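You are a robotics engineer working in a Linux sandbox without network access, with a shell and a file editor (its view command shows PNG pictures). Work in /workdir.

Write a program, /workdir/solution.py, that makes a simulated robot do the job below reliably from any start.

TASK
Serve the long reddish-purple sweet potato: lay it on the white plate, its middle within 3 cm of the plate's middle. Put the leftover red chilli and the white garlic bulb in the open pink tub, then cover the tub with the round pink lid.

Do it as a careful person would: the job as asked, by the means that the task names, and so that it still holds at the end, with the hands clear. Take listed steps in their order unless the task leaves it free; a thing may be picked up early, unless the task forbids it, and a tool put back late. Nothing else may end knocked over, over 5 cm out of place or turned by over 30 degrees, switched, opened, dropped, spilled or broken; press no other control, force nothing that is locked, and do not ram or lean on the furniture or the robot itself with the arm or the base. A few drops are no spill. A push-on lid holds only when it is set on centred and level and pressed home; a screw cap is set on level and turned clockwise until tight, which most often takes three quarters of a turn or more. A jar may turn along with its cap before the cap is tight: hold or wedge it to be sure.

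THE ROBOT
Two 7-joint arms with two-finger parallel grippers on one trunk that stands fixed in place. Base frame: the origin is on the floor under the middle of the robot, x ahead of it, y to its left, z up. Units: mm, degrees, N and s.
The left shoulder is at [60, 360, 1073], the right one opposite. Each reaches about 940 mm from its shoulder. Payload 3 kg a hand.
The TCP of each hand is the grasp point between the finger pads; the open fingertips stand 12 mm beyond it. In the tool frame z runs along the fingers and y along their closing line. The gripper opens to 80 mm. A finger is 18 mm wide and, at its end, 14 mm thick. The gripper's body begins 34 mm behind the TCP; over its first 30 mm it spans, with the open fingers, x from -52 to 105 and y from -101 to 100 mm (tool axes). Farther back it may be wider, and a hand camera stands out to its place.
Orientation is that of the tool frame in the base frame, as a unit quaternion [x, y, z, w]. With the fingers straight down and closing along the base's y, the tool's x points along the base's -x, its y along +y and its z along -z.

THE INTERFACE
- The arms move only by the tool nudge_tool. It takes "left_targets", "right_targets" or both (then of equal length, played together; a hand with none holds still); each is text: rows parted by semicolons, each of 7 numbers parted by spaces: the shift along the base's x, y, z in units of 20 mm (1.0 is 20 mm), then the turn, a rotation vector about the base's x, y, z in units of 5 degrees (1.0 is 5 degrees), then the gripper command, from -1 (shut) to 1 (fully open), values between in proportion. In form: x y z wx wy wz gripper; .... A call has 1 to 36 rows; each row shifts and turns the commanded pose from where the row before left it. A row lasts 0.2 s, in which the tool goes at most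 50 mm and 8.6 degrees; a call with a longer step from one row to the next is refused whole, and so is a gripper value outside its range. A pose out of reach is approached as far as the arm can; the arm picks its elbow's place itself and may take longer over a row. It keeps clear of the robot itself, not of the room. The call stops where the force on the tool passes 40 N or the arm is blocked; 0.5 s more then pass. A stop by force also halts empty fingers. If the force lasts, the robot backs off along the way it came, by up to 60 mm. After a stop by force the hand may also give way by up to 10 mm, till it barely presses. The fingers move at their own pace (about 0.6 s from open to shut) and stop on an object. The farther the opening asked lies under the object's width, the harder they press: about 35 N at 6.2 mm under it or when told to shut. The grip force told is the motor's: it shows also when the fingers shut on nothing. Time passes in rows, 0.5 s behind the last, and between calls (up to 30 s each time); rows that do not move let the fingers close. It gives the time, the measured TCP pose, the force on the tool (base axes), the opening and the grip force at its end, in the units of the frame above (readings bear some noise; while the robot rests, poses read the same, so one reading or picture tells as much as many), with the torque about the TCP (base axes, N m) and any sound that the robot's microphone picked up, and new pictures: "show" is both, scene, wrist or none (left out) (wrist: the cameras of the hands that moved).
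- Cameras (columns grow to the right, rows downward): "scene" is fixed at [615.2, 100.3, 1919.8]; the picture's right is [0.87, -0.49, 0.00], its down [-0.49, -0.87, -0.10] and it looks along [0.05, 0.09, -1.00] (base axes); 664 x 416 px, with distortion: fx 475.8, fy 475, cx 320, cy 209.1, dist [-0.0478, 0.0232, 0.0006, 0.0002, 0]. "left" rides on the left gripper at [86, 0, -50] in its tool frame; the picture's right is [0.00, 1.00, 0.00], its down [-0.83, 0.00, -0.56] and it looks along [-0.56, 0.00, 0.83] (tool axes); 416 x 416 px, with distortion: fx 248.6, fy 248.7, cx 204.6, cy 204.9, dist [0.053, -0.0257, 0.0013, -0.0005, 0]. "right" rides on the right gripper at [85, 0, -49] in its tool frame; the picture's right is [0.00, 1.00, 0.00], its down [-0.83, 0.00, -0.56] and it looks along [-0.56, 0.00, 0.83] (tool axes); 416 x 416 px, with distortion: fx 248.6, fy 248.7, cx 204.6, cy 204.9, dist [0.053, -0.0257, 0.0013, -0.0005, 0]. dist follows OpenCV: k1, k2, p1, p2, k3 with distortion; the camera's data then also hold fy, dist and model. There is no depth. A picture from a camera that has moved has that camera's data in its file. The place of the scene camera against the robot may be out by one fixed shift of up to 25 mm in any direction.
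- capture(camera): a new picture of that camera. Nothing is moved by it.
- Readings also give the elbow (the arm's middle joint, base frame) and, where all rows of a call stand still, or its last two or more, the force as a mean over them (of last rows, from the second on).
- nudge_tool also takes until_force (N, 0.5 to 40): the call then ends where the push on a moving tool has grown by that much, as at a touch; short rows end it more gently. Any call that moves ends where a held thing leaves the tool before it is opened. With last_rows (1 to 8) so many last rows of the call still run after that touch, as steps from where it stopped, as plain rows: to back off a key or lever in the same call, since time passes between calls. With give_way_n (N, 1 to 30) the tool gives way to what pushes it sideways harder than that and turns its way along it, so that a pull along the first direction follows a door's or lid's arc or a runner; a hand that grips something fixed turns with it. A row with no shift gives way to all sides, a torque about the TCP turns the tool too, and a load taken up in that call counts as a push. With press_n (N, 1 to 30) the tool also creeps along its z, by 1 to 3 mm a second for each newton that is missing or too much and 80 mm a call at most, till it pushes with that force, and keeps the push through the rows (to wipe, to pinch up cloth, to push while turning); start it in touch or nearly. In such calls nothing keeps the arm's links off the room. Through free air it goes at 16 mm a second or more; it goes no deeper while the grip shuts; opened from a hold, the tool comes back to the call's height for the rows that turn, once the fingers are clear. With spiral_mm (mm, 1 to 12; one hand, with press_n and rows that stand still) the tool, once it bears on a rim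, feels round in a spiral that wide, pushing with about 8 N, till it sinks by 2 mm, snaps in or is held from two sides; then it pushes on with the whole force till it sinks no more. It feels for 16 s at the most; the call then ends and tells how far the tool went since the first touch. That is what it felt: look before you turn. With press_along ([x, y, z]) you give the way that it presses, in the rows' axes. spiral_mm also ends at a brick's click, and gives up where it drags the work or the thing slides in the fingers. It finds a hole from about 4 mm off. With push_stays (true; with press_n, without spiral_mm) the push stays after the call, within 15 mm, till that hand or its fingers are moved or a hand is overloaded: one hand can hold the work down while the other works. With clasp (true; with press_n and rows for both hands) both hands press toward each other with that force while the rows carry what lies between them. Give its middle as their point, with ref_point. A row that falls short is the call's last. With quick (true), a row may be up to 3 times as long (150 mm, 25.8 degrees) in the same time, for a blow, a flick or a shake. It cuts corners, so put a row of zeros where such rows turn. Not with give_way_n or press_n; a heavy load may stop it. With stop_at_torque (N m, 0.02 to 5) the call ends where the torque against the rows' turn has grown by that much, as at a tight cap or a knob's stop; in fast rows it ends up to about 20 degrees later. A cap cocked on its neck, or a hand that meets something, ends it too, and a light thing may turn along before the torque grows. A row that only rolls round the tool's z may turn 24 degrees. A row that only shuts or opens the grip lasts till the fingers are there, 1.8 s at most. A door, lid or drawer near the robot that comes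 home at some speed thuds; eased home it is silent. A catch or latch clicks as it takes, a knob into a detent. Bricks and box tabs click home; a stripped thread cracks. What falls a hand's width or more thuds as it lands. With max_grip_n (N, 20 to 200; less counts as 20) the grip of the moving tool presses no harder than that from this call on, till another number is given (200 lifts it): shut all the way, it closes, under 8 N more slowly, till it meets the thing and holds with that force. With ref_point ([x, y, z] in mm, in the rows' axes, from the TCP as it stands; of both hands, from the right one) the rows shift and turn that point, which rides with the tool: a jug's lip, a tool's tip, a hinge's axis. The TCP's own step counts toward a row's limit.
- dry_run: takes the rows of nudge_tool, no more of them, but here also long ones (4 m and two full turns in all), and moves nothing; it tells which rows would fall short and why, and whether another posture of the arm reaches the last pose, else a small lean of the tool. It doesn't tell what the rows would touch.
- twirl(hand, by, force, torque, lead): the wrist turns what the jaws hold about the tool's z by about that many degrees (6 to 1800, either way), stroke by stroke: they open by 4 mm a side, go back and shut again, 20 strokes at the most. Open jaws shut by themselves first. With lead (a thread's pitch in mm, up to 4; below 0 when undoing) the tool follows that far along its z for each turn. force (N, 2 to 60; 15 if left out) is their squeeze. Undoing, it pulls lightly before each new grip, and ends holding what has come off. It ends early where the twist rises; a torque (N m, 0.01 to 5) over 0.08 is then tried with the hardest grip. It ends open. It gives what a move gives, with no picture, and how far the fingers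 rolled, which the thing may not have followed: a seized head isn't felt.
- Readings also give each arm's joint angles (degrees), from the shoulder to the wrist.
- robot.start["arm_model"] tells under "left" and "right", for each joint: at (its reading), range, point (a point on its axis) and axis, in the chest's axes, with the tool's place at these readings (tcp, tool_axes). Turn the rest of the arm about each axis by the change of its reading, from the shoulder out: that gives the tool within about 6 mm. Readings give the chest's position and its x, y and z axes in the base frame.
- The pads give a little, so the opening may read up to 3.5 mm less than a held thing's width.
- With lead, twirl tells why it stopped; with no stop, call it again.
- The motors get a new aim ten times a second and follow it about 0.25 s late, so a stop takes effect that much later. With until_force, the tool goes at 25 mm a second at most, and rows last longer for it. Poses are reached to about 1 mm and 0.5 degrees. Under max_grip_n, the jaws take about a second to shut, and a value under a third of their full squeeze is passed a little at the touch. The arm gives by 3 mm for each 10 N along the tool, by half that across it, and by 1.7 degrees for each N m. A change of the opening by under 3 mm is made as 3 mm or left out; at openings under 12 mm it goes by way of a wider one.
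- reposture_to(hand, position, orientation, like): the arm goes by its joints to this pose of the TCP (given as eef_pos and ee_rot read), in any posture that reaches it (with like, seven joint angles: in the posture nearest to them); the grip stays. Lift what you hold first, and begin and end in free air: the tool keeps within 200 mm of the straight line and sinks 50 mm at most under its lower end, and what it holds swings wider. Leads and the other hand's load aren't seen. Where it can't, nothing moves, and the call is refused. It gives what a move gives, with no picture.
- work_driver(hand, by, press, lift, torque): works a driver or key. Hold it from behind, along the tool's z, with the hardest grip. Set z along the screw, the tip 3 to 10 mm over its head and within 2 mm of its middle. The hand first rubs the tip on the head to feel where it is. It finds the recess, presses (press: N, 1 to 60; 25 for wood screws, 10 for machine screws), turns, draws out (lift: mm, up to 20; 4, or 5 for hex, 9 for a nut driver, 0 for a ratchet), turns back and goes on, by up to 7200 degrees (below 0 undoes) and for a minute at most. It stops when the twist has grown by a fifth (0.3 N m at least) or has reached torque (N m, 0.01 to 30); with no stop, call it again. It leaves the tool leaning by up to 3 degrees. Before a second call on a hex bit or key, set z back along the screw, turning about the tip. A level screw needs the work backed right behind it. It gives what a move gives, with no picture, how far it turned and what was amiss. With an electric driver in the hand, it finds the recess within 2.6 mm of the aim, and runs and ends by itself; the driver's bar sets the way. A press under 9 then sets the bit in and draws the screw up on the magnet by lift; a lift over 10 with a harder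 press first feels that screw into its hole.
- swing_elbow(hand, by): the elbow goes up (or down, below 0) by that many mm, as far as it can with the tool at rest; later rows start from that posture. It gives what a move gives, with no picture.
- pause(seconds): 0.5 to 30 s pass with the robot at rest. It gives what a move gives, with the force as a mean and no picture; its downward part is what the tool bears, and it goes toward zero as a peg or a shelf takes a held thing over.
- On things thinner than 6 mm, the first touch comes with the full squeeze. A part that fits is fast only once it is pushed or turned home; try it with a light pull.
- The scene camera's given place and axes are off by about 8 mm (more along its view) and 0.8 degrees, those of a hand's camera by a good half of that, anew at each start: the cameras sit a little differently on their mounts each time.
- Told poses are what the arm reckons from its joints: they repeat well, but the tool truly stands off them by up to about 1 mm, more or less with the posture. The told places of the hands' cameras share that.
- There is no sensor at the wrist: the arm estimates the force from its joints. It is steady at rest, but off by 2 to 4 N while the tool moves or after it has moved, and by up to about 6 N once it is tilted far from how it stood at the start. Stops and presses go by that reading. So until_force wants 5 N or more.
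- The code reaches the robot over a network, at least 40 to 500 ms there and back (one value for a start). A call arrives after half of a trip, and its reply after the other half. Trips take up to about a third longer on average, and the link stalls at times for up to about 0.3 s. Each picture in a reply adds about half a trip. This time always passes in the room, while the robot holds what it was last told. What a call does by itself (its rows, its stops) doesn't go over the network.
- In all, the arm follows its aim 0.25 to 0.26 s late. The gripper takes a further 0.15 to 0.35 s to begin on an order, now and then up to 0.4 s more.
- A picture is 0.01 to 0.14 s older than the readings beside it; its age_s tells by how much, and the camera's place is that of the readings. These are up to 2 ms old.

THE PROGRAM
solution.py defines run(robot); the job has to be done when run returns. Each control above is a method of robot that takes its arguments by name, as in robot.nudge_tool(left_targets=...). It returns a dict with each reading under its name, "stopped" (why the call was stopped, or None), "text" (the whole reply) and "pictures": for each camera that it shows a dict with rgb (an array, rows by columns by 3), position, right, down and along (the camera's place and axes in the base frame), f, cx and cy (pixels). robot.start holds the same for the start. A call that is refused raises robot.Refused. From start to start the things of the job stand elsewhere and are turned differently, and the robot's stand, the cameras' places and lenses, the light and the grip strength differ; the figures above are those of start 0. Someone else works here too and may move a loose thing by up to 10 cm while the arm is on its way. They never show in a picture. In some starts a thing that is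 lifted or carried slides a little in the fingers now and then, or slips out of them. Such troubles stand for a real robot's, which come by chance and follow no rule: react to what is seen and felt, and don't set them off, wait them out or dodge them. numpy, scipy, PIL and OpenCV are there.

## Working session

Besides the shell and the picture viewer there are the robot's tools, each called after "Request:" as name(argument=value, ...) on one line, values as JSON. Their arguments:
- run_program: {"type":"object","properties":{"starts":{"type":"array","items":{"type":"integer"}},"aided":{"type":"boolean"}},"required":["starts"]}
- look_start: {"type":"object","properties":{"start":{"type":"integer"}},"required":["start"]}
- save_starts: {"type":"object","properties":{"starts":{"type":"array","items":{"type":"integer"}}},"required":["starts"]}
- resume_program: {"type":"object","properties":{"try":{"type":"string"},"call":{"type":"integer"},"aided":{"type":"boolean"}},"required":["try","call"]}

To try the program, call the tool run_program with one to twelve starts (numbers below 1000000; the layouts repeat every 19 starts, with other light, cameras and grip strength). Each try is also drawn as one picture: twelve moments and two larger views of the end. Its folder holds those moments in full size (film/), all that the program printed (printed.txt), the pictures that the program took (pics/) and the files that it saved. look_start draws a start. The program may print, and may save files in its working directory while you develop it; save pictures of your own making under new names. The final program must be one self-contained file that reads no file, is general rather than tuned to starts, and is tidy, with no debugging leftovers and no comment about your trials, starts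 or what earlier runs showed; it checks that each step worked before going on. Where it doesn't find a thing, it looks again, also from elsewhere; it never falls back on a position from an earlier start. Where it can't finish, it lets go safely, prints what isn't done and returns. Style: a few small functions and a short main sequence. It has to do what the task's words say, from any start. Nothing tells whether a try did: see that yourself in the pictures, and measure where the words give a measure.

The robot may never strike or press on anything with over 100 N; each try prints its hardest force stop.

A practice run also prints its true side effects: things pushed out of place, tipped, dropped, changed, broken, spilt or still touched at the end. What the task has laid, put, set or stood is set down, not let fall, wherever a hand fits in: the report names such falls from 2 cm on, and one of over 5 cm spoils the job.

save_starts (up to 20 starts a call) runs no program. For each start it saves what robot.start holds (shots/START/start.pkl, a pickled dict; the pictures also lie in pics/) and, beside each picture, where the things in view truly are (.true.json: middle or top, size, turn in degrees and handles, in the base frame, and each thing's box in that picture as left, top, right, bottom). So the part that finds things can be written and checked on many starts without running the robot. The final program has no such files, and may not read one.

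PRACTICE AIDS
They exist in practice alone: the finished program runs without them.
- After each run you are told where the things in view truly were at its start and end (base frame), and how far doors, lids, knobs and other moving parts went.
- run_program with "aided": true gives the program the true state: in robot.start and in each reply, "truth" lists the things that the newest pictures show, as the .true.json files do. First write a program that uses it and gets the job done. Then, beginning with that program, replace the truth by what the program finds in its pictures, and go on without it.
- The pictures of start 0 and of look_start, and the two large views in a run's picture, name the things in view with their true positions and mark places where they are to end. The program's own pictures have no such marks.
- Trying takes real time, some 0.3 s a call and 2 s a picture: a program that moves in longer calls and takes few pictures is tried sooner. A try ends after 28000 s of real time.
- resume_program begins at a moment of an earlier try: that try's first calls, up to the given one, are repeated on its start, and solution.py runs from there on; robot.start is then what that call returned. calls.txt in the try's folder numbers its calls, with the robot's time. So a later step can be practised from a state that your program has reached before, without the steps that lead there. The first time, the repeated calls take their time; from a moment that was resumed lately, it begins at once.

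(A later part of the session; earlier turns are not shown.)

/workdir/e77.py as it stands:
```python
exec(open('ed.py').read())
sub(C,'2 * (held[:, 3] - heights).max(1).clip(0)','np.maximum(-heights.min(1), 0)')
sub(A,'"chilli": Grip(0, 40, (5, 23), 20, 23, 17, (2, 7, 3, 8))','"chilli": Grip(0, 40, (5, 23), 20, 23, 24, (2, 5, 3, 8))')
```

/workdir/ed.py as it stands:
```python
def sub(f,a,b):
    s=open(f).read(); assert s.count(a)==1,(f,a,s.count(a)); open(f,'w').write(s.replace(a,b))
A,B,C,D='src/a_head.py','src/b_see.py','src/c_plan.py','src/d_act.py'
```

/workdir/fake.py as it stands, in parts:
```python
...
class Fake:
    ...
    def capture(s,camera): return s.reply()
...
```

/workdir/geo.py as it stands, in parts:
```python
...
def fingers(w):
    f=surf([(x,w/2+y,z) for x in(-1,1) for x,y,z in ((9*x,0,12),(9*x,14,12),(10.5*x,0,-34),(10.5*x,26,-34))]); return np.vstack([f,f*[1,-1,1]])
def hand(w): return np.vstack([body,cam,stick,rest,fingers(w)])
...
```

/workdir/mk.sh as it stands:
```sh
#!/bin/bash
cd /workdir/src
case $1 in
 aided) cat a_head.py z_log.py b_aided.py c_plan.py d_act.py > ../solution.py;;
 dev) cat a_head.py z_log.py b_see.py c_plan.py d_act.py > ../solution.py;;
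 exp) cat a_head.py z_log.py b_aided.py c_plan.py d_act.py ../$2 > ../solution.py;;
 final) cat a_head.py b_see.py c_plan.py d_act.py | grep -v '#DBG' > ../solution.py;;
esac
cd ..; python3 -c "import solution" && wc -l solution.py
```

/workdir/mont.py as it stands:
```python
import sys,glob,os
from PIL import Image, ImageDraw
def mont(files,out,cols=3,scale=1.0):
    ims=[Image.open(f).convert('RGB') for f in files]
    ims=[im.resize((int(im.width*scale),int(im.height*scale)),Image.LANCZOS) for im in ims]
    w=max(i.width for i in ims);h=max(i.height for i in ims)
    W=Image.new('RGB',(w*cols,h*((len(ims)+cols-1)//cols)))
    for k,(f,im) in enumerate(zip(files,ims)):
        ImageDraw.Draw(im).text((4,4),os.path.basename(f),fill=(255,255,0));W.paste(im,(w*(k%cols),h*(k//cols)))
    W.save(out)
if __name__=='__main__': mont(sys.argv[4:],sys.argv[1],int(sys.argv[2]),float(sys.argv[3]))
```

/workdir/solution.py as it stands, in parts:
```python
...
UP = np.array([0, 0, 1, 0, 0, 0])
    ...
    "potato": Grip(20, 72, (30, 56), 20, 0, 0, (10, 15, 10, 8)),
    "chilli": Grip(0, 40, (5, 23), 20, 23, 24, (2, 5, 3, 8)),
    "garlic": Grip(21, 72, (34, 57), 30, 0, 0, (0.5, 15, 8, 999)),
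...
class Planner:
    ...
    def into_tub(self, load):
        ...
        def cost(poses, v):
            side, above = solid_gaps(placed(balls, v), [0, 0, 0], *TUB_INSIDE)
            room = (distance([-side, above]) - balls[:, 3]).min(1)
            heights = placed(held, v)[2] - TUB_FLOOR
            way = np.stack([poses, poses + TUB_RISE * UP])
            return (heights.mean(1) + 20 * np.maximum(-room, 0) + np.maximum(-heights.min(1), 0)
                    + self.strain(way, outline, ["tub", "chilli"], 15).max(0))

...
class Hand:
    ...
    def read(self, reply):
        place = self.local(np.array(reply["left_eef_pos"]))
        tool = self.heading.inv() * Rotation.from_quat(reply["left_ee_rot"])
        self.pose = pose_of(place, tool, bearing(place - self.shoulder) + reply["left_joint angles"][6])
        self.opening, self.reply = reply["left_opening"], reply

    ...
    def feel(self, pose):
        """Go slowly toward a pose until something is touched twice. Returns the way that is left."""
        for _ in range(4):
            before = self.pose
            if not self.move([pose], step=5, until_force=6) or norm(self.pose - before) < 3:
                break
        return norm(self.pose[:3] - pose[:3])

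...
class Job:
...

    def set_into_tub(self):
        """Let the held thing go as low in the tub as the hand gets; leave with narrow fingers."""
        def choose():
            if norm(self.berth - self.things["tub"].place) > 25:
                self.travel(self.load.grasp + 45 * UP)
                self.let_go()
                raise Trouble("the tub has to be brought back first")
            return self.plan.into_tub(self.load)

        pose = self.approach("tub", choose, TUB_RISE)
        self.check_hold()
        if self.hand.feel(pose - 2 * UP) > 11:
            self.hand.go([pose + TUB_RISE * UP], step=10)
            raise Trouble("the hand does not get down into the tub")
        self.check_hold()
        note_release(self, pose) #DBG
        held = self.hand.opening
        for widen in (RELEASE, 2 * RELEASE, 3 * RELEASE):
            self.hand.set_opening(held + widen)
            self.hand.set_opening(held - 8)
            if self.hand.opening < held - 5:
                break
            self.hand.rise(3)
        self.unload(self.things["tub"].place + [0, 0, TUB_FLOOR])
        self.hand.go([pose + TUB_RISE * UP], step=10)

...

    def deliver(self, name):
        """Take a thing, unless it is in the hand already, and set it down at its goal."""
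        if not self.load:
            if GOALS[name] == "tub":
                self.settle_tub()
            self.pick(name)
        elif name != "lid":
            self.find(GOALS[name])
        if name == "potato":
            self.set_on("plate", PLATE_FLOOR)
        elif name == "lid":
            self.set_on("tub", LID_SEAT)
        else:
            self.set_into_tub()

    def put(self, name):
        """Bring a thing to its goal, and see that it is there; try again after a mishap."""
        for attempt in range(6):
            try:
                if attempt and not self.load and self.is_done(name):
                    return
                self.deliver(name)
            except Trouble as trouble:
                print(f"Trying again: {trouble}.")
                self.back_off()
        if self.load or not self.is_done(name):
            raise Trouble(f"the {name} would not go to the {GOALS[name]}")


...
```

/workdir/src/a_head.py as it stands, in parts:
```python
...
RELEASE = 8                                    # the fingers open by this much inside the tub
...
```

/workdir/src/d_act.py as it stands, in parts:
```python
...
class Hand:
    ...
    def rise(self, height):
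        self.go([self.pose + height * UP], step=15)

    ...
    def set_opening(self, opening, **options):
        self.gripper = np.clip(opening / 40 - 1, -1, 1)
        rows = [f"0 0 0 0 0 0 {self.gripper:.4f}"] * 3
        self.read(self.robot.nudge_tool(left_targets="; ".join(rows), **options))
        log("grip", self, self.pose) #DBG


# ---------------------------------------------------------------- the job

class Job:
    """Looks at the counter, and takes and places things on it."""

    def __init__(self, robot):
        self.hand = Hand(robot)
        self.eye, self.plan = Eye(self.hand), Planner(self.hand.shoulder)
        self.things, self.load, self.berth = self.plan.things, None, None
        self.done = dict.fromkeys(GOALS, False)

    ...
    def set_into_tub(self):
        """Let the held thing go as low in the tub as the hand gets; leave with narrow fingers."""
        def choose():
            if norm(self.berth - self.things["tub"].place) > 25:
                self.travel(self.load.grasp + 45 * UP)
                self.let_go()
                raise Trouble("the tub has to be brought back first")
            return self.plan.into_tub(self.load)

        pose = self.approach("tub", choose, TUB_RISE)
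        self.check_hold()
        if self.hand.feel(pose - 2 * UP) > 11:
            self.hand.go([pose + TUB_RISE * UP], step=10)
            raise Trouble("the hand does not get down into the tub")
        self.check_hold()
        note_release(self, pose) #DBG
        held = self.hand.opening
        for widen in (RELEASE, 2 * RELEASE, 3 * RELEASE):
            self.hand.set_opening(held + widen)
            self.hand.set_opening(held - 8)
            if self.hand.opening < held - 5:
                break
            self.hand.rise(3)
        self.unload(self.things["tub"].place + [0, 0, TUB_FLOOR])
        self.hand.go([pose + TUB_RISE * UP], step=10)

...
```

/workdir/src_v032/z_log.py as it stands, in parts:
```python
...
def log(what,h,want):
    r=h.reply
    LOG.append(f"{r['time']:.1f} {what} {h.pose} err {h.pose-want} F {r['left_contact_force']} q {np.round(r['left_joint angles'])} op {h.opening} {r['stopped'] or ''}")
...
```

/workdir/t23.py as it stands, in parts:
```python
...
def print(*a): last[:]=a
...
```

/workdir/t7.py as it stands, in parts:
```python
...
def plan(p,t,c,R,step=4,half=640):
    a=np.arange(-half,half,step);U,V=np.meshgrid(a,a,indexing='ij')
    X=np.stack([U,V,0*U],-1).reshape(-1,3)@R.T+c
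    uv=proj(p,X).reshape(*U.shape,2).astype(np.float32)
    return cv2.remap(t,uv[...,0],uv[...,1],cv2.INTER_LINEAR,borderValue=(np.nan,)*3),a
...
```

View /tmp/m.png

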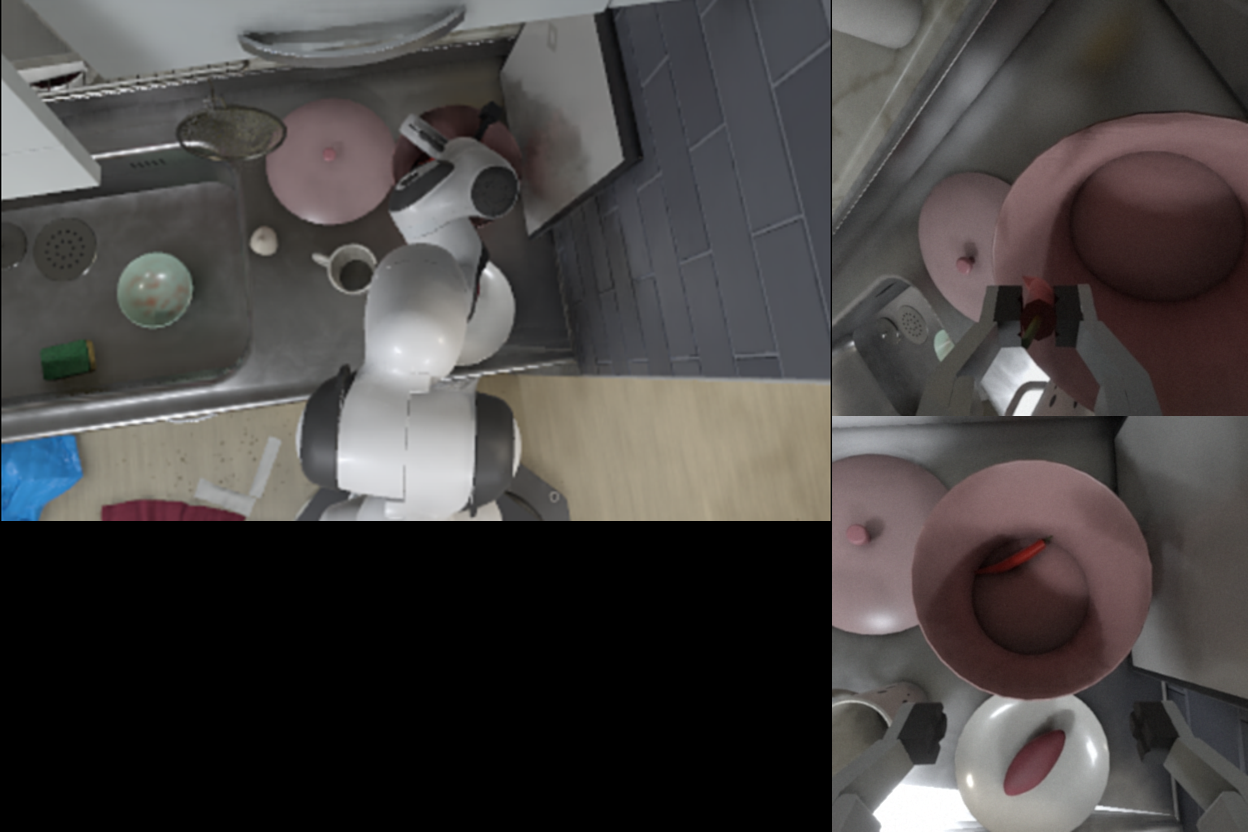

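```bash
cd /workdir && cat > e81.py <<'E'
exec(open('ed.py').read())
sub(C,'np.maximum(-heights.min(1), 0)','2 * (held[:, 3] - heights).max(1).clip(0)')
sub(A,'23, 24, (2, 5, 3, 8))','23, 17, (2, 7, 3, 8))')
sub(D,'''    def set_into_tub(self):
        """Let the held thing go as low in the tub as the hand gets; leave with narrow fingers."""
''','''    def set_into_tub(self, leeway):
        """Let the held thing go as low in the tub as the hand gets, within leeway of the plan."""
''')
sub(D,'if self.hand.feel(pose - 2 * UP) > 11:','if self.hand.feel(pose - 2 * UP) > 2 + leeway:')
sub(D,'def deliver(self, name):','def deliver(self, name, attempt):')
sub(D,'self.set_into_tub()','self.set_into_tub(leeway=9 + 2 * attempt)')
sub(D,'self.deliver(name)','self.deliver(name, attempt)')
E
python3 e81.py && cp -r src src_v037 && ./mk.sh final && awk 'length>108' solution.py | wc -l; grep -n "DBG\|DEBUG\|LOG\|open(\|pickle\|print(" solution.py; python3 -m pyflakes solution.py 2>&1 | head; python3 -c "import ast;ast.parse(open('solution.py').read())"; wc -l solution.py
```

```text
1045 solution.py
0
704:        print("The right hand touched something; it stays where it is.")
1026:                print(f"Trying again: {trouble}.")
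1044:        print(f"Stopped because {trouble}. Not done: {', '.join(undone) or 'the last look'}.")
python3.13: No module named pyflakes
1045 solution.py
```

Request:
run_program(starts=[140,141,142,143,144,145,146,147,148,149])

```text
start 140: the program ran to its end; ended at 285 s after 140 calls; force stops 0; side effects: garlic was let fall 2 cm into its place; picture: runs/037_start140/film.png
truly, at the start (base frame, mm): sweet potato middle [704.0, 385.0, 880.0], turned 1.0 degrees; plate middle [660.0, 80.0, 871.0], turned -90.0 degrees; chilli middle [621.0, 251.0, 867.0], turned -99.0 degrees; washing tub middle [880.0, 55.0, 923.0], turned -90.0 degrees; garlic middle [825.0, 403.0, 882.0], turned 1.0 degrees; tub lid middle [960.0, 265.0, 882.0], turned -90.0 degrees; sieve middle [927.0, 375.0, 1182.0], turned -90.0 degrees
truly, at the end (base frame, mm): sweet potato middle [660.0, 79.0, 884.0], turned 11.0 degrees; plate middle [660.0, 80.0, 871.0], turned -90.0 degrees; washing tub middle [857.0, 70.0, 923.0], turned -90.0 degrees; tub lid middle [858.0, 68.0, 1008.0], turned -98.0 degrees; mug middle [750.0, 263.0, 910.0], turned 60.0 degrees; chopping board middle [925.0, -91.0, 1090.0], turned 180.0 degrees; sieve middle [927.0, 375.0, 1182.0], turned -90.0 degrees
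truly, parts that move: right sink door turns from 0 (shut) to 95 (open) degrees: 0 at the start, 0 to 0 on the way, 0 at the end; corner cupboard door turns from 0 (shut) to 95 (open) degrees: 0 at the start, 0 to 0 on the way, 0 at the end

start 141: the program ran to its end; ended at 262 s after 125 calls; force stops 0; side effects: chilli was let fall 2 cm into its place; picture: runs/037_start141/film.png
truly, at the start (base frame, mm): sweet potato middle [178.0, 743.0, 880.0], turned 46.0 degrees; plate middle [375.0, 488.0, 871.0], turned -45.0 degrees; chilli middle [190.0, 626.0, 867.0], turned -27.0 degrees; washing tub middle [548.0, 626.0, 923.0], turned -45.0 degrees; garlic middle [262.0, 833.0, 882.0], turned 46.0 degrees; tub lid middle [456.0, 831.0, 882.0], turned -45.0 degrees; sieve middle [354.0, 885.0, 1182.0], turned -45.0 degrees; fridge freezer door middle [796.0, -7.0, 1265.0], turned to 0.0 degrees (shut 0.0, open 112.0); mug middle [309.0, 682.0, 910.0], turned 105.0 degrees
truly, at the end (base frame, mm): sweet potato middle [378.0, 489.0, 884.0], turned -4.0 degrees; plate middle [375.0, 488.0, 871.0], turned -45.0 degrees; washing tub middle [547.0, 630.0, 923.0], turned -45.0 degrees; tub lid middle [548.0, 627.0, 1008.0], turned -70.0 degrees; mug middle [309.0, 682.0, 910.0], turned 105.0 degrees; chopping board middle [683.0, 555.0, 1090.0], turned -135.0 degrees; sieve middle [354.0, 885.0, 1182.0], turned -45.0 degrees
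truly, parts that move: fridge freezer door turns from 0 (shut) to 112 (open) degrees: 0 at the start, 0 to 0 on the way, 0 at the end; right sink door turns from 0 (shut) to 95 (open) degrees: 0 at the start, 0 to 0 on the way, 0 at the end; corner cupboard door turns from 0 (shut) to 95 (open) degrees: 0 at the start, 0 to 0 on the way, 0 at the end

start 142: the program ran to its end; ended at 289 s after 129 calls; force stops 0; side effects: chilli was let fall 3 cm into its place; picture: runs/037_start142/film.png
truly, at the start (base frame, mm): sweet potato middle [667.0, 403.0, 880.0], turned 1.0 degrees; plate middle [660.0, 80.0, 871.0], turned -90.0 degrees; chilli middle [583.0, 314.0, 867.0], turned 127.0 degrees; washing tub middle [880.0, 55.0, 923.0], turned -90.0 degrees; garlic middle [780.0, 384.0, 882.0], turned -163.0 degrees; tub lid middle [960.0, 265.0, 882.0], turned -90.0 degrees
truly, at the end (base frame, mm): sweet potato middle [658.0, 80.0, 884.0], turned 15.0 degrees; plate middle [660.0, 80.0, 871.0], turned -90.0 degrees; washing tub middle [857.0, 69.0, 923.0], turned -90.0 degrees; tub lid middle [858.0, 69.0, 1008.0], turned -98.0 degrees; mug middle [750.0, 263.0, 910.0], turned 60.0 degrees; chopping board middle [925.0, -91.0, 1090.0], turned 180.0 degrees; sieve middle [926.0, 375.0, 1182.0], turned -90.0 degrees
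truly, parts that move: right sink door turns from 0 (shut) to 95 (open) degrees: 0 at the start, 0 to 0 on the way, 0 at the end; corner cupboard door turns from 0 (shut) to 95 (open) degrees: 0 at the start, 0 to 0 on the way, 0 at the end

start 143: the program ran to its end; ended at 229 s after 119 calls; force stops 0; side effects: chilli was let fall 2 cm into its place; picture: runs/037_start143/film.png
truly, at the start (base frame, mm): sweet potato middle [589.0, 394.0, 880.0], turned 1.0 degrees; plate middle [560.0, 80.0, 871.0], turned -90.0 degrees; chilli middle [502.0, 287.0, 867.0], turned -90.0 degrees; washing tub middle [780.0, 55.0, 923.0], turned -90.0 degrees; garlic middle [725.0, 403.0, 882.0], turned 1.0 degrees; tub lid middle [860.0, 265.0, 882.0], turned -90.0 degrees; sieve middle [827.0, 375.0, 1182.0], turned -90.0 degrees; mug middle [650.0, 263.0, 910.0], turned 60.0 degrees
truly, at the end (base frame, mm): sweet potato middle [560.0, 82.0, 884.0], turned 16.0 degrees; plate middle [560.0, 80.0, 871.0], turned -90.0 degrees; washing tub middle [777.0, 59.0, 923.0], turned -91.0 degrees; tub lid middle [774.0, 60.0, 1008.0], turned -126.0 degrees; mug middle [650.0, 263.0, 910.0], turned 60.0 degrees; fridge freezer door middle [508.0, -568.0, 1265.0], turned to 0.0 degrees (shut 0.0, open 112.0); chopping board middle [825.0, -91.0, 1090.0], turned 180.0 degrees; sieve middle [827.0, 375.0, 1182.0], turned -90.0 degrees
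truly, parts that move: fridge freezer door turns from 0 (shut) to 112 (open) degrees: 0 at the start, 0 to 0 on the way, 0 at the end; right sink door turns from 0 (shut) to 95 (open) degrees: 0 at the start, 0 to 0 on the way, 0 at the end; corner cupboard door turns from 0 (shut) to 95 (open) degrees: 0 at the start, 0 to 0 on the way, 0 at the end

start 144: the program ran to its end; ended at 269 s after 134 calls; force stops 1, the hardest at 69 N; side effects: chilli was let fall 3 cm into its place; picture: runs/037_start144/film.png
truly, at the start (base frame, mm): sweet potato middle [552.0, 482.0, 880.0], turned 1.0 degrees; plate middle [560.0, 180.0, 871.0], turned -90.0 degrees; chilli middle [521.0, 350.0, 867.0], turned 39.0 degrees; washing tub middle [780.0, 155.0, 923.0], turned -90.0 degrees; garlic middle [655.0, 495.0, 882.0], turned -22.0 degrees; tub lid middle [860.0, 365.0, 882.0], turned -90.0 degrees; mug middle [650.0, 363.0, 910.0], turned 60.0 degrees; sieve middle [827.0, 475.0, 1182.0], turned -90.0 degrees
truly, at the end (base frame, mm): sweet potato middle [561.0, 178.0, 884.0], turned 19.0 degrees; plate middle [560.0, 180.0, 871.0], turned -90.0 degrees; washing tub middle [785.0, 159.0, 923.0], turned -89.0 degrees; tub lid middle [785.0, 156.0, 1008.0], turned -129.0 degrees; mug middle [650.0, 363.0, 910.0], turned 60.0 degrees; fridge freezer door middle [508.0, -468.0, 1265.0], turned to 0.0 degrees (shut 0.0, open 112.0); chopping board middle [825.0, 9.0, 1090.0], turned 180.0 degrees; sieve middle [827.0, 475.0, 1182.0], turned -90.0 degrees
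truly, parts that move: fridge freezer door turns from 0 (shut) to 112 (open) degrees: 0 at the start, 0 to 0 on the way, 0 at the end; right sink door turns from 0 (shut) to 95 (open) degrees: 0 at the start, 0 to 0 on the way, 0 at the end; corner cupboard door turns from 0 (shut) to 95 (open) degrees: 0 at the start, 0 to 0 on the way, 0 at the end

start 145: the program ran to its end; ended at 273 s after 136 calls; force stops 0; side effects: chilli was let fall 3 cm into its place; picture: runs/037_start145/film.png
truly, at the start (base frame, mm): sweet potato middle [138.0, 693.0, 880.0], turned 46.0 degrees; plate middle [410.0, 523.0, 871.0], turned -45.0 degrees; chilli middle [216.0, 657.0, 867.0], turned 81.0 degrees; washing tub middle [583.0, 661.0, 923.0], turned -45.0 degrees; garlic middle [266.0, 823.0, 882.0], turned 134.0 degrees; tub lid middle [491.0, 866.0, 882.0], turned -45.0 degrees; fridge freezer door middle [832.0, 28.0, 1265.0], turned to 0.0 degrees (shut 0.0, open 112.0); sieve middle [390.0, 920.0, 1182.0], turned -45.0 degrees
truly, at the end (base frame, mm): sweet potato middle [409.0, 526.0, 884.0], turned 47.0 degrees; plate middle [410.0, 523.0, 871.0], turned -45.0 degrees; washing tub middle [583.0, 661.0, 923.0], turned -45.0 degrees; tub lid middle [581.0, 660.0, 1008.0], turned -68.0 degrees; mug middle [344.0, 717.0, 910.0], turned 105.0 degrees; chopping board middle [718.0, 590.0, 1090.0], turned -135.0 degrees; sieve middle [390.0, 920.0, 1182.0], turned -45.0 degrees
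truly, parts that move: fridge freezer door turns from 0 (shut) to 112 (open) degrees: 0 at the start, 0 to 0 on the way, 0 at the end; right sink door turns from 0 (shut) to 95 (open) degrees: 0 at the start, 0 to 0 on the way, 0 at the end; corner cupboard door turns from 0 (shut) to 95 (open) degrees: 0 at the start, 0 to 0 on the way, 0 at the end

start 146: the program ran to its end; ended at 273 s after 136 calls; force stops 0; side effects: chilli was let fall 2 cm into its place; garlic was let fall 2 cm into its place; picture: runs/037_start146/film.png
truly, at the start (base frame, mm): sweet potato middle [575.0, 384.0, 880.0], turned 1.0 degrees; plate middle [610.0, 80.0, 871.0], turned -90.0 degrees; chilli middle [582.0, 260.0, 867.0], turned -71.0 degrees; washing tub middle [830.0, 55.0, 923.0], turned -90.0 degrees; garlic middle [723.0, 382.0, 882.0], turned 137.0 degrees; tub lid middle [910.0, 265.0, 882.0], turned -90.0 degrees; sieve middle [876.0, 375.0, 1182.0], turned -90.0 degrees; mug middle [700.0, 263.0, 910.0], turned 60.0 degrees
truly, at the end (base frame, mm): sweet potato middle [610.0, 82.0, 884.0], turned 17.0 degrees; plate middle [610.0, 80.0, 871.0], turned -90.0 degrees; washing tub middle [833.0, 57.0, 923.0], turned -90.0 degrees; tub lid middle [832.0, 57.0, 1008.0], turned -126.0 degrees; mug middle [700.0, 263.0, 910.0], turned 60.0 degrees; chopping board middle [875.0, -91.0, 1090.0], turned 180.0 degrees; fridge freezer door middle [558.0, -568.0, 1265.0], turned to 0.0 degrees (shut 0.0, open 112.0); sieve middle [876.0, 375.0, 1182.0], turned -90.0 degrees
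truly, parts that move: fridge freezer door turns from 0 (shut) to 112 (open) degrees: 0 at the start, 0 to 0 on the way, 0 at the end; right sink door turns from 0 (shut) to 95 (open) degrees: 0 at the start, 0 to 0 on the way, 0 at the end; corner cupboard door turns from 0 (shut) to 95 (open) degrees: 0 at the start, 0 to 0 on the way, 0 at the end

start 147: the program ran to its end; ended at 412 s after 191 calls; force stops 1, the hardest at 40 N; side effects: chilli was let fall 3 cm into its place; picture: runs/037_start147/film.png
truly, at the start (base frame, mm): sweet potato middle [613.0, 498.0, 880.0], turned 1.0 degrees; plate middle [560.0, 180.0, 871.0], turned -90.0 degrees; chilli middle [522.0, 410.0, 867.0], turned 87.0 degrees; washing tub middle [780.0, 155.0, 923.0], turned -90.0 degrees; garlic middle [724.0, 503.0, 882.0], turned 1.0 degrees; tub lid middle [860.0, 365.0, 882.0], turned -90.0 degrees
truly, at the end (base frame, mm): sweet potato middle [558.0, 180.0, 884.0], turned 13.0 degrees; plate middle [560.0, 180.0, 871.0], turned -90.0 degrees; washing tub middle [783.0, 158.0, 923.0], turned -92.0 degrees; tub lid middle [781.0, 158.0, 1008.0], turned -116.0 degrees; mug middle [650.0, 363.0, 910.0], turned 60.0 degrees; fridge freezer door middle [508.0, -468.0, 1265.0], turned to 0.0 degrees (shut 0.0, open 112.0); chopping board middle [825.0, 9.0, 1090.0], turned -180.0 degrees; sieve middle [826.0, 475.0, 1182.0], turned -90.0 degrees
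truly, parts that move: fridge freezer door turns from 0 (shut) to 112 (open) degrees: 0 at the start, 0 to 0 on the way, 0 at the end; right sink door turns from 0 (shut) to 95 (open) degrees: 0 at the start, 0 to 0 on the way, 0 at the end; corner cupboard door turns from 0 (shut) to 95 (open) degrees: 0 at the start, 0 to 0 on the way, 0 at the end
Trying again: the hand did not get where it was to go (stopped in row 5 (left hand): the held thing left the tool; the commanded pose is now the measured one).
Trying again: the hand did not get where it was to go (stopped in row 6 (left hand): the held thing left the tool; the commanded pose is now the measured one).
Trying again: the hand did not get where it was to go (stopped in row 5 (left hand): the held thing left the tool; the commanded pose is now the measured one).

start 148: the program ran to its end; ended at 246 s after 116 calls; force stops 0; side effects: veg was dropped, not set down; chilli was let fall 4 cm into its place; garlic was let fall 20 cm into its place; picture: runs/037_start148/film.png
truly, at the start (base frame, mm): sweet potato middle [187.0, 756.0, 880.0], turned 46.0 degrees; plate middle [410.0, 523.0, 871.0], turned -45.0 degrees; chilli middle [186.0, 659.0, 867.0], turned 51.0 degrees; washing tub middle [583.0, 661.0, 923.0], turned -45.0 degrees; garlic middle [298.0, 868.0, 882.0], turned 46.0 degrees; tub lid middle [491.0, 866.0, 882.0], turned -45.0 degrees; fridge freezer door middle [832.0, 29.0, 1265.0], turned to 0.0 degrees (shut 0.0, open 112.0); sieve middle [390.0, 920.0, 1182.0], turned -45.0 degrees
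truly, at the end (base frame, mm): sweet potato middle [409.0, 525.0, 884.0], turned 58.0 degrees; plate middle [410.0, 523.0, 871.0], turned -45.0 degrees; washing tub middle [583.0, 669.0, 923.0], turned -43.0 degrees; tub lid middle [584.0, 667.0, 1008.0], turned -69.0 degrees; mug middle [344.0, 717.0, 910.0], turned 105.0 degrees; chopping board middle [718.0, 590.0, 1090.0], turned -135.0 degrees; sieve middle [390.0, 920.0, 1182.0], turned -45.0 degrees
truly, parts that move: fridge freezer door turns from 0 (shut) to 112 (open) degrees: 0 at the start, 0 to 0 on the way, 0 at the end; right sink door turns from 0 (shut) to 95 (open) degrees: 0 at the start, 0 to 0 on the way, 0 at the end; corner cupboard door turns from 0 (shut) to 95 (open) degrees: 0 at the start, 0 to 0 on the way, 0 at the end

start 149: the program ran to its end; ended at 295 s after 132 calls; force stops 0; side effects: chilli was let fall 4 cm into its place; garlic was let fall 3 cm into its place; picture: runs/037_start149/film.png
truly, at the start (base frame, mm): sweet potato middle [603.0, 386.0, 880.0], turned 1.0 degrees; plate middle [560.0, 80.0, 871.0], turned -90.0 degrees; chilli middle [540.0, 267.0, 867.0], turned 116.0 degrees; washing tub middle [780.0, 55.0, 923.0], turned -90.0 degrees; garlic middle [724.0, 403.0, 882.0], turned 1.0 degrees; tub lid middle [860.0, 265.0, 882.0], turned -90.0 degrees; chopping board middle [825.0, -91.0, 1090.0], turned 180.0 degrees; sieve middle [826.0, 375.0, 1182.0], turned -90.0 degrees; mug middle [650.0, 263.0, 910.0], turned 60.0 degrees
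truly, at the end (base frame, mm): sweet potato middle [559.0, 80.0, 884.0], turned 4.0 degrees; plate middle [560.0, 80.0, 871.0], turned -90.0 degrees; washing tub middle [780.0, 62.0, 923.0], turned -91.0 degrees; tub lid middle [781.0, 63.0, 1008.0], turned -126.0 degrees; mug middle [650.0, 263.0, 910.0], turned 60.0 degrees; fridge freezer door middle [508.0, -568.0, 1265.0], turned to 0.0 degrees (shut 0.0, open 112.0); chopping board middle [825.0, -91.0, 1090.0], turned -180.0 degrees; sieve middle [826.0, 375.0, 1182.0], turned -90.0 degrees
truly, parts that move: right sink door turns from 0 (shut) to 95 (open) degrees: 0 at the start, 0 to 0 on the way, 0 at the end; corner cupboard door turns from 0 (shut) to 95 (open) degrees: 0 at the start, 0 to 0 on the way, 0 at the end; fridge freezer door turns from 0 (shut) to 112 (open) degrees: 0 at the start, 0 to 0 on the way, 0 at the end
```

```bash
cd /workdir; sed -n 68,100p runs/037_start148/calls.txt | tr '\n' ';'; echo; ls runs/037_start148/film runs/037_start148/pics | grep -v json | tr '\n' ' '; echo; grep -v "s nudge_tool$\|s swing_elbow$\|s capture$" runs/037_start14[478]/calls.txt | head
```

```text
68 151.5 s nudge_tool;69 153.5 s nudge_tool;70 154.7 s nudge_tool;71 161.0 s nudge_tool;72 161.8 s swing_elbow;73 165.2 s nudge_tool;74 166.1 s swing_elbow;75 166.1 s capture;76 167.7 s nudge_tool;77 174.1 s nudge_tool;78 174.9 s nudge_tool;79 176.5 s nudge_tool;80 178.1 s nudge_tool;81 181.6 s nudge_tool;82 183.6 s nudge_tool;83 184.5 s swing_elbow;84 186.1 s nudge_tool;85 186.1 s capture;86 189.9 s nudge_tool;87 194.7 s nudge_tool;88 195.5 s swing_elbow;89 198.5 s nudge_tool;90 199.4 s swing_elbow;91 202.2 s nudge_tool;92 203.1 s swing_elbow;93 203.1 s capture;94 204.0 s nudge_tool;95 207.7 s nudge_tool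;96 209.4 s nudge_tool;97 210.7 s nudge_tool;98 217.4 s nudge_tool;99 218.2 s swing_elbow;100 219.0 s nudge_tool;
runs/037_start148/film: 00_0s.png 01_21s.png 02_32s.png 03_64s.png 04_79s.png 05_100s.png 06_117s.png 07_140s.png 08_161s.png 09_195s.png 10_219s.png 11_246s.png  runs/037_start148/pics: 000_left.png 000_right.png 000_scene.png 001_scene.png 004_scene.png 008_left.png 014_left.png 020_left.png 023_left.png 028_left.png 037_left.png 048_left.png 053_left.png 064_left.png 077_left.png 082_left.png 093_left.png 105_left.png 114_left.png 137_left.png 141_left.png 
```

```bash
cd /workdir && P=runs/037_start148/pics; F=runs/037_start148/film; python3 mont.py /tmp/m.png 3 1.0 $P/077_left.png $P/082_left.png $P/093_left.png $P/105_left.png $F/08_161s.png $F/09_195s.png; sed -n 56,68p runs/037_start148/calls.txt | tr '\n' ';'; python3 - <<'E'
from PIL import Image
P='/workdir/runs/037_start148/'
W=Image.new('RGB',(1248,832))
for k,f in enumerate(['077','082','093','105']): W.paste(Image.open(P+f'pics/{f}_left.png'),(416*(k%3),416*(k//3)))
W.paste(Image.open(P+'film/08_161s.png').convert('RGB').resize((665,416)),(416,416));W.save('/tmp/m.png')
E
```

```text
56 126.0 s nudge_tool;57 128.7 s nudge_tool;58 132.0 s nudge_tool;59 134.2 s nudge_tool;60 135.0 s swing_elbow;61 137.0 s nudge_tool;62 137.1 s capture;63 140.2 s nudge_tool;64 145.8 s nudge_tool;65 147.0 s swing_elbow;66 147.1 s capture;67 147.9 s nudge_tool;68 151.5 s nudge_tool;
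```

View /tmp/m.png

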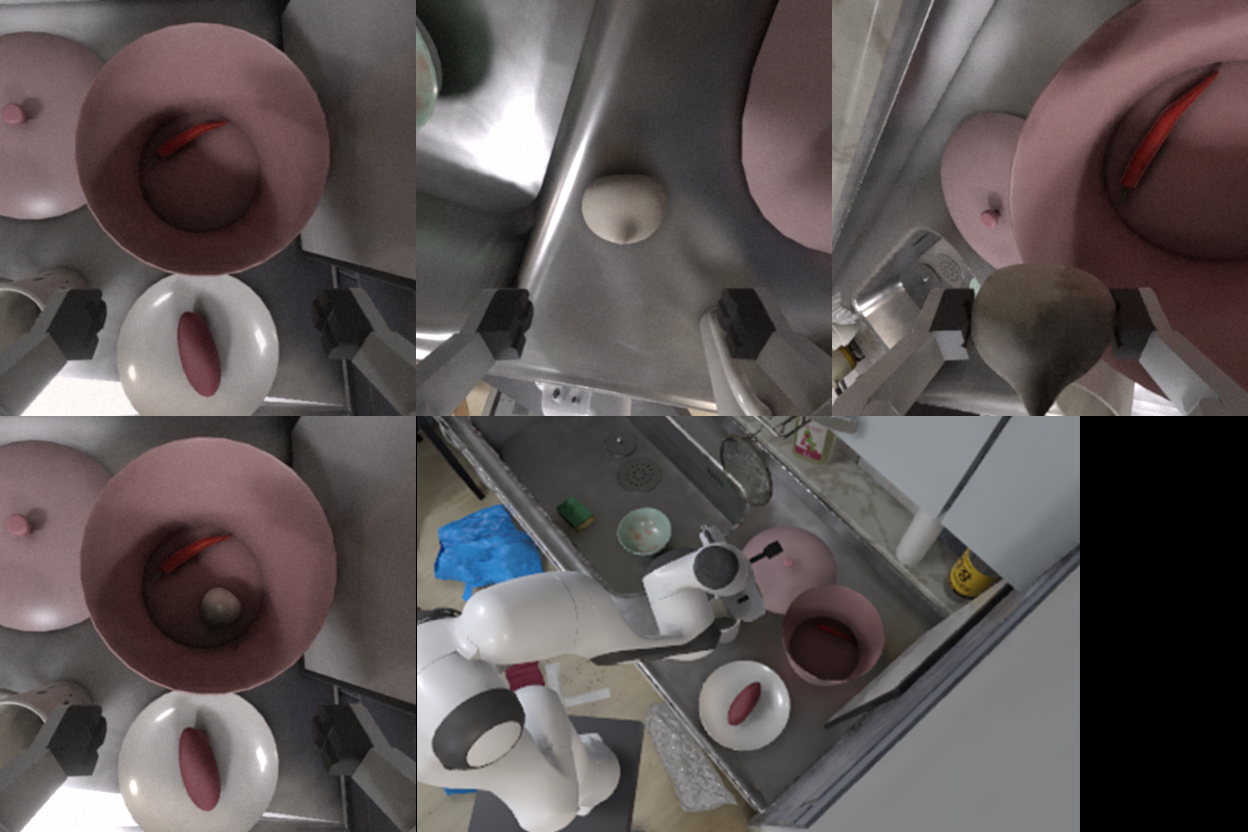

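```bash
cd /workdir && cp solution.py final_v037.py && cat > solution.py <<'E'
def run(robot):
    r=robot.start;print({k:r[k] for k in r if k.startswith('left') and 'joint' not in k})
    robot.capture(camera="left")
E
```

```text
(no output)
```

Request:
resume_program(try="037_start148", call=79)

```text
start 148: the program ran to its end; ended at 177 s after 1 calls; force stops 0; side effects: pink tub is still touched; chilli was let fall 4 cm into its place; picture: runs/038_start148/film.png
truly, at the start (base frame, mm): sweet potato middle [187.0, 756.0, 880.0], turned 46.0 degrees; plate middle [410.0, 523.0, 871.0], turned -45.0 degrees; chilli middle [186.0, 659.0, 867.0], turned 51.0 degrees; washing tub middle [583.0, 661.0, 923.0], turned -45.0 degrees; garlic middle [298.0, 868.0, 882.0], turned 46.0 degrees; tub lid middle [491.0, 866.0, 882.0], turned -45.0 degrees; fridge freezer door middle [832.0, 29.0, 1265.0], turned to 0.0 degrees (shut 0.0, open 112.0); sieve middle [390.0, 920.0, 1182.0], turned -45.0 degrees
truly, at the end (base frame, mm): sweet potato middle [409.0, 525.0, 884.0], turned 58.0 degrees; plate middle [410.0, 523.0, 871.0], turned -45.0 degrees; chilli middle [611.0, 710.0, 872.0], turned -18.0 degrees; washing tub middle [584.0, 669.0, 923.0], turned -43.0 degrees; garlic middle [582.0, 731.0, 899.0], turned -14.0 degrees; tub lid middle [491.0, 866.0, 882.0], turned -45.0 degrees; mug middle [344.0, 717.0, 910.0], turned 105.0 degrees; chopping board middle [718.0, 590.0, 1090.0], turned -135.0 degrees; kitchen roll middle [753.0, 870.0, 1110.0], turned -45.0 degrees; soy sauce bottle middle [864.0, 794.0, 1125.0], turned -80.0 degrees; sieve middle [390.0, 920.0, 1182.0], turned -45.0 degrees
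truly, parts that move: fridge freezer door turns from 0 (shut) to 112 (open) degrees: 0 at the start, 0 to 0 on the way, 0 at the end; right sink door turns from 0 (shut) to 95 (open) degrees: 0 at the start, 0 to 0 on the way, 0 at the end; corner cupboard door turns from 0 (shut) to 95 (open) degrees: 0 at the start, 0 to 0 on the way, 0 at the end
{'left_eef_pos': [579.1, 713.2, 913.9], 'left_ee_rot': [0.963, 0.004, 0.049, -0.266], 'left_contact_force': [1.0, 0.2, 2.5], 'left_mean force': [1.29, -0.1, 2.47], 'left_ft_torque': [0.22, -0.03, 0.11], 'left_opening': 57.8, 'left_grasp_force': 0.0, 'left_elbow': [239.0, 424.9, 1338.1]}
```

Request:
resume_program(try="037_start148", call=80)

```text
start 148: the program ran to its end; ended at 178 s after 1 calls; force stops 0; side effects: veg is still touched; pink tub is still touched; chilli was let fall 4 cm into its place; picture: runs/039_start148/film.png
truly, at the start (base frame, mm): sweet potato middle [187.0, 756.0, 880.0], turned 46.0 degrees; plate middle [410.0, 523.0, 871.0], turned -45.0 degrees; chilli middle [186.0, 659.0, 867.0], turned 51.0 degrees; washing tub middle [583.0, 661.0, 923.0], turned -45.0 degrees; garlic middle [298.0, 868.0, 882.0], turned 46.0 degrees; tub lid middle [491.0, 866.0, 882.0], turned -45.0 degrees; fridge freezer door middle [832.0, 29.0, 1265.0], turned to 0.0 degrees (shut 0.0, open 112.0); sieve middle [390.0, 920.0, 1182.0], turned -45.0 degrees
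truly, at the end (base frame, mm): sweet potato middle [409.0, 525.0, 884.0], turned 58.0 degrees; plate middle [410.0, 523.0, 871.0], turned -45.0 degrees; chilli middle [611.0, 710.0, 872.0], turned -18.0 degrees; washing tub middle [584.0, 669.0, 923.0], turned -43.0 degrees; garlic middle [580.0, 727.0, 900.0], turned -18.0 degrees; tub lid middle [491.0, 866.0, 882.0], turned -45.0 degrees; mug middle [344.0, 717.0, 910.0], turned 105.0 degrees; chopping board middle [718.0, 590.0, 1090.0], turned -135.0 degrees; kitchen roll middle [753.0, 870.0, 1110.0], turned -45.0 degrees; soy sauce bottle middle [864.0, 794.0, 1125.0], turned -80.0 degrees; sieve middle [390.0, 920.0, 1182.0], turned -45.0 degrees
truly, parts that move: fridge freezer door turns from 0 (shut) to 112 (open) degrees: 0 at the start, 0 to 0 on the way, 0 at the end
{'left_eef_pos': [579.0, 713.1, 913.8], 'left_ee_rot': [0.963, 0.004, 0.048, -0.265], 'left_contact_force': [-0.4, -0.2, 3.5], 'left_mean force': [0.14, 0.13, 3.18], 'left_ft_torque': [0.3, -0.15, 0.1], 'left_opening': 42.2, 'left_grasp_force': 3.5, 'left_elbow': [239.0, 425.9, 1338.1]}
```

Request:
resume_program(try="037_start148", call=81)

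```text
start 148: the program ran to its end; ended at 182 s after 1 calls; force stops 0; side effects: veg is still touched; chilli was let fall 4 cm into its place; picture: runs/040_start148/film.png
truly, at the start (base frame, mm): sweet potato middle [187.0, 756.0, 880.0], turned 46.0 degrees; plate middle [410.0, 523.0, 871.0], turned -45.0 degrees; chilli middle [186.0, 659.0, 867.0], turned 51.0 degrees; washing tub middle [583.0, 661.0, 923.0], turned -45.0 degrees; garlic middle [298.0, 868.0, 882.0], turned 46.0 degrees; tub lid middle [491.0, 866.0, 882.0], turned -45.0 degrees; fridge freezer door middle [832.0, 29.0, 1265.0], turned to 0.0 degrees (shut 0.0, open 112.0); sieve middle [390.0, 920.0, 1182.0], turned -45.0 degrees
truly, at the end (base frame, mm): sweet potato middle [409.0, 525.0, 884.0], turned 58.0 degrees; plate middle [410.0, 523.0, 871.0], turned -45.0 degrees; chilli middle [610.0, 710.0, 871.0], turned -18.0 degrees; washing tub middle [584.0, 669.0, 923.0], turned -43.0 degrees; garlic middle [580.0, 727.0, 1034.0], turned -18.0 degrees; tub lid middle [491.0, 866.0, 882.0], turned -45.0 degrees; chopping board middle [718.0, 590.0, 1090.0], turned -135.0 degrees; kitchen roll middle [753.0, 870.0, 1110.0], turned -45.0 degrees; mug middle [344.0, 717.0, 910.0], turned 105.0 degrees; soy sauce bottle middle [864.0, 794.0, 1125.0], turned -80.0 degrees; sieve middle [390.0, 920.0, 1182.0], turned -45.0 degrees; dish soap bottle middle [528.0, 1133.0, 1087.0], turned -45.0 degrees
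truly, parts that move: fridge freezer door turns from 0 (shut) to 112 (open) degrees: 0 at the start, 0 to 0 on the way, 0 at the end
{'left_eef_pos': [578.8, 713.0, 1048.4], 'left_ee_rot': [0.964, 0.008, 0.052, -0.261], 'left_contact_force': [0.6, 0.0, -0.3], 'left_ft_torque': [0.09, -0.09, -0.09], 'left_opening': 42.2, 'left_grasp_force': 3.3, 'left_elbow': [170.1, 411.2, 1376.0]}
```

```bash
cd /workdir && cat > e82.py <<'E'
exec(open('ed.py').read())
sub(D,'''        held = self.hand.opening
        for widen in (RELEASE, 2 * RELEASE, 3 * RELEASE):
            self.hand.set_opening(held + widen)
            self.hand.set_opening(held - 8)
            if self.hand.opening < held - 5:
                break
            self.hand.rise(3)
''','''        self.hand.release_narrowly()
''')
sub(D,'''        log("grip", self, self.pose) #DBG
''','''        log("grip", self, self.pose) #DBG

    def release_narrowly(self):
        """Open the fingers a little, and wider if the thing is then still felt between them."""
        held = self.opening
        for widen in (RELEASE, 2 * RELEASE, 3 * RELEASE):
            self.set_opening(held + widen)
            self.set_opening(held - 8)
            if self.opening < held - 5:
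                break
            self.rise(3)
        self.set_opening(held + RELEASE)       # the feeling may have pinched it where it lies
''')
E
python3 e82.py && ./mk.sh dev; python3 - <<'E'
for r in ('144','147'):
    L=[l.split() for l in open(f'/workdir/runs/037_start{r}/calls.txt') if l[0].isdigit()]
    print(r,' '.join(f"{b[0]}:{float(b[1])-float(a[1]):.1f}@{b[1]}" for a,b in zip(L,L[1:]) if b[3]=='swing_elbow' and float(b[1])-float(a[1])>1.25))
E
```

```text
1080 solution.py
144 56:1.3@115.1 78:1.3@158.6 87:1.3@178.4
147 123:1.7@264.3
```

Request:
run_program(starts=[144,147,148])

```text
start 144: the program ran to its end; ended at 301 s after 154 calls; force stops 0; side effects: chilli was let fall 2 cm into its place; picture: runs/041_start144/film.png
truly, at the start (base frame, mm): sweet potato middle [552.0, 482.0, 880.0], turned 1.0 degrees; plate middle [560.0, 180.0, 871.0], turned -90.0 degrees; chilli middle [521.0, 350.0, 867.0], turned 39.0 degrees; washing tub middle [780.0, 155.0, 923.0], turned -90.0 degrees; garlic middle [655.0, 495.0, 882.0], turned -22.0 degrees; tub lid middle [860.0, 365.0, 882.0], turned -90.0 degrees; mug middle [650.0, 363.0, 910.0], turned 60.0 degrees; sieve middle [827.0, 475.0, 1182.0], turned -90.0 degrees
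truly, at the end (base frame, mm): sweet potato middle [558.0, 179.0, 884.0], turned 16.0 degrees; plate middle [560.0, 180.0, 871.0], turned -90.0 degrees; washing tub middle [785.0, 156.0, 923.0], turned -90.0 degrees; tub lid middle [785.0, 155.0, 1008.0], turned -114.0 degrees; mug middle [650.0, 363.0, 910.0], turned 60.0 degrees; fridge freezer door middle [508.0, -468.0, 1265.0], turned to 0.0 degrees (shut 0.0, open 112.0); chopping board middle [825.0, 9.0, 1090.0], turned 180.0 degrees; sieve middle [827.0, 475.0, 1182.0], turned -90.0 degrees
truly, parts that move: fridge freezer door turns from 0 (shut) to 112 (open) degrees: 0 at the start, 0 to 0 on the way, 0 at the end; right sink door turns from 0 (shut) to 95 (open) degrees: 0 at the start, 0 to 0 on the way, 0 at the end; corner cupboard door turns from 0 (shut) to 95 (open) degrees: 0 at the start, 0 to 0 on the way, 0 at the end
unconfirmed plate
REL chilli z 64 short 2.1 low 13 mean 35
unconfirmed tub
REL garlic z 57 short 2.3 low 32 mean 32

start 147: the program ran to its end; ended at 301 s after 138 calls; force stops 0; side effects: chilli was let fall 4 cm into its place; garlic was let fall 3 cm into its place; picture: runs/041_start147/film.png
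truly, at the start (base frame, mm): sweet potato middle [613.0, 498.0, 880.0], turned 1.0 degrees; plate middle [560.0, 180.0, 871.0], turned -90.0 degrees; chilli middle [522.0, 410.0, 867.0], turned 87.0 degrees; washing tub middle [780.0, 155.0, 923.0], turned -90.0 degrees; garlic middle [724.0, 503.0, 882.0], turned 1.0 degrees; tub lid middle [860.0, 365.0, 882.0], turned -90.0 degrees
truly, at the end (base frame, mm): sweet potato middle [559.0, 180.0, 884.0], turned 7.0 degrees; plate middle [560.0, 180.0, 871.0], turned -90.0 degrees; washing tub middle [782.0, 157.0, 923.0], turned -92.0 degrees; tub lid middle [780.0, 155.0, 1008.0], turned -114.0 degrees; mug middle [650.0, 363.0, 910.0], turned 60.0 degrees; fridge freezer door middle [508.0, -468.0, 1265.0], turned to 0.0 degrees (shut 0.0, open 112.0); chopping board middle [825.0, 9.0, 1090.0], turned 180.0 degrees; sieve middle [826.0, 475.0, 1182.0], turned -90.0 degrees
truly, parts that move: fridge freezer door turns from 0 (shut) to 112 (open) degrees: 0 at the start, 0 to 0 on the way, 0 at the end; right sink door turns from 0 (shut) to 95 (open) degrees: 0 at the start, 0 to 0 on the way, 0 at the end; corner cupboard door turns from 0 (shut) to 95 (open) degrees: 0 at the start, 0 to 0 on the way, 0 at the end
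REL chilli z 62 short -0.3 low 10 mean 33
REL garlic z 57 short 2.2 low 31 mean 31

start 148: the program ran to its end; ended at 245 s after 120 calls; force stops 0; side effects: chilli was let fall 4 cm into its place; picture: runs/041_start148/film.png
truly, at the start (base frame, mm): sweet potato middle [187.0, 756.0, 880.0], turned 46.0 degrees; plate middle [410.0, 523.0, 871.0], turned -45.0 degrees; chilli middle [186.0, 659.0, 867.0], turned 51.0 degrees; washing tub middle [583.0, 661.0, 923.0], turned -45.0 degrees; garlic middle [298.0, 868.0, 882.0], turned 46.0 degrees; tub lid middle [491.0, 866.0, 882.0], turned -45.0 degrees; fridge freezer door middle [832.0, 29.0, 1265.0], turned to 0.0 degrees (shut 0.0, open 112.0); sieve middle [390.0, 920.0, 1182.0], turned -45.0 degrees
truly, at the end (base frame, mm): sweet potato middle [411.0, 523.0, 884.0], turned 62.0 degrees; plate middle [410.0, 523.0, 871.0], turned -45.0 degrees; washing tub middle [581.0, 663.0, 923.0], turned -44.0 degrees; tub lid middle [581.0, 662.0, 1008.0], turned -69.0 degrees; mug middle [344.0, 717.0, 910.0], turned 105.0 degrees; chopping board middle [718.0, 590.0, 1090.0], turned -135.0 degrees; sieve middle [390.0, 920.0, 1182.0], turned -45.0 degrees
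truly, parts that move: fridge freezer door turns from 0 (shut) to 112 (open) degrees: 0 at the start, 0 to 0 on the way, 0 at the end; right sink door turns from 0 (shut) to 95 (open) degrees: 0 at the start, 0 to 0 on the way, 0 at the end; corner cupboard door turns from 0 (shut) to 95 (open) degrees: 0 at the start, 0 to 0 on the way, 0 at the end
REL chilli z 62 short 0.4 low 11 mean 34
REL garlic z 57 short 2.0 low 31 mean 31
```

```bash
cd /workdir && cat > solution.py <<'E'
def run(robot):
    r=robot.start;print(r['stopped'],{k[5:]:r[k] for k in r if k.startswith('left') and 'torque' not in k})
    robot.capture(camera="scene")
E
python3 - <<'E'
for r in ('144',):
    L=[l.split() for l in open(f'/workdir/runs/037_start{r}/calls.txt') if l[0].isdigit()]
    print(r,' '.join((f"\n{b[0]}@{b[1]} C" if b[3]=='capture' else f"{b[3][0]}{float(b[1])-float(a[1]):.1f}") for a,b in zip(L,L[1:])))
E
```

```text
144 n18.3 
3@18.5 C n2.3 s0.9 
6@21.8 C n2.1 s0.9 n2.0 s0.9 
11@27.8 C n1.9 s0.9 n2.1 s0.9 
16@33.7 C n2.0 s0.9 
19@36.7 C n12.9 n2.4 s0.9 
23@53.0 C n0.9 n3.6 n2.2 n1.2 n6.1 s1.0 
30@68.0 C n0.9 n2.9 n1.0 n0.8 n1.6 n1.6 n2.0 s0.9 
39@79.7 C n4.0 n2.8 s0.9 n2.8 s1.2 n2.8 s0.9 
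47@95.2 C n0.9 n3.8 n0.9 n2.1 n1.3 n6.1 s0.9 n2.6 s1.3 
57@115.2 C n0.8 n6.6 n0.8 n1.4 n1.8 n3.4 n2.8 s0.9 n2.6 s0.9 n2.8 s0.9 n2.6 s0.9 n1.8 
73@146.3 C n3.2 n4.9 s0.9 n2.0 s1.3 
79@158.7 C n1.7 n3.4 n1.6 n1.2 n6.4 s0.9 n3.2 s1.3 
88@178.5 C n4.5 s0.9 
91@184.0 C n5.6 s0.9 
94@190.6 C n0.8 n6.8 n1.4 n1.5 n3.4 n2.8 s1.0 n2.3 
103@210.7 C n3.3 n5.0 s0.8 n3.0 s0.9 n2.8 s0.9 
111@227.5 C n0.9 n3.6 n1.6 n1.2 n7.1 s0.9 n1.0 n2.9 n1.1 n0.8 n1.6 n1.6 n4.6 s0.9 n2.4 s0.9 n2.6 s0.9 n1.6 
131@265.8 C n2.6 s0.9 
134@269.4 C
```

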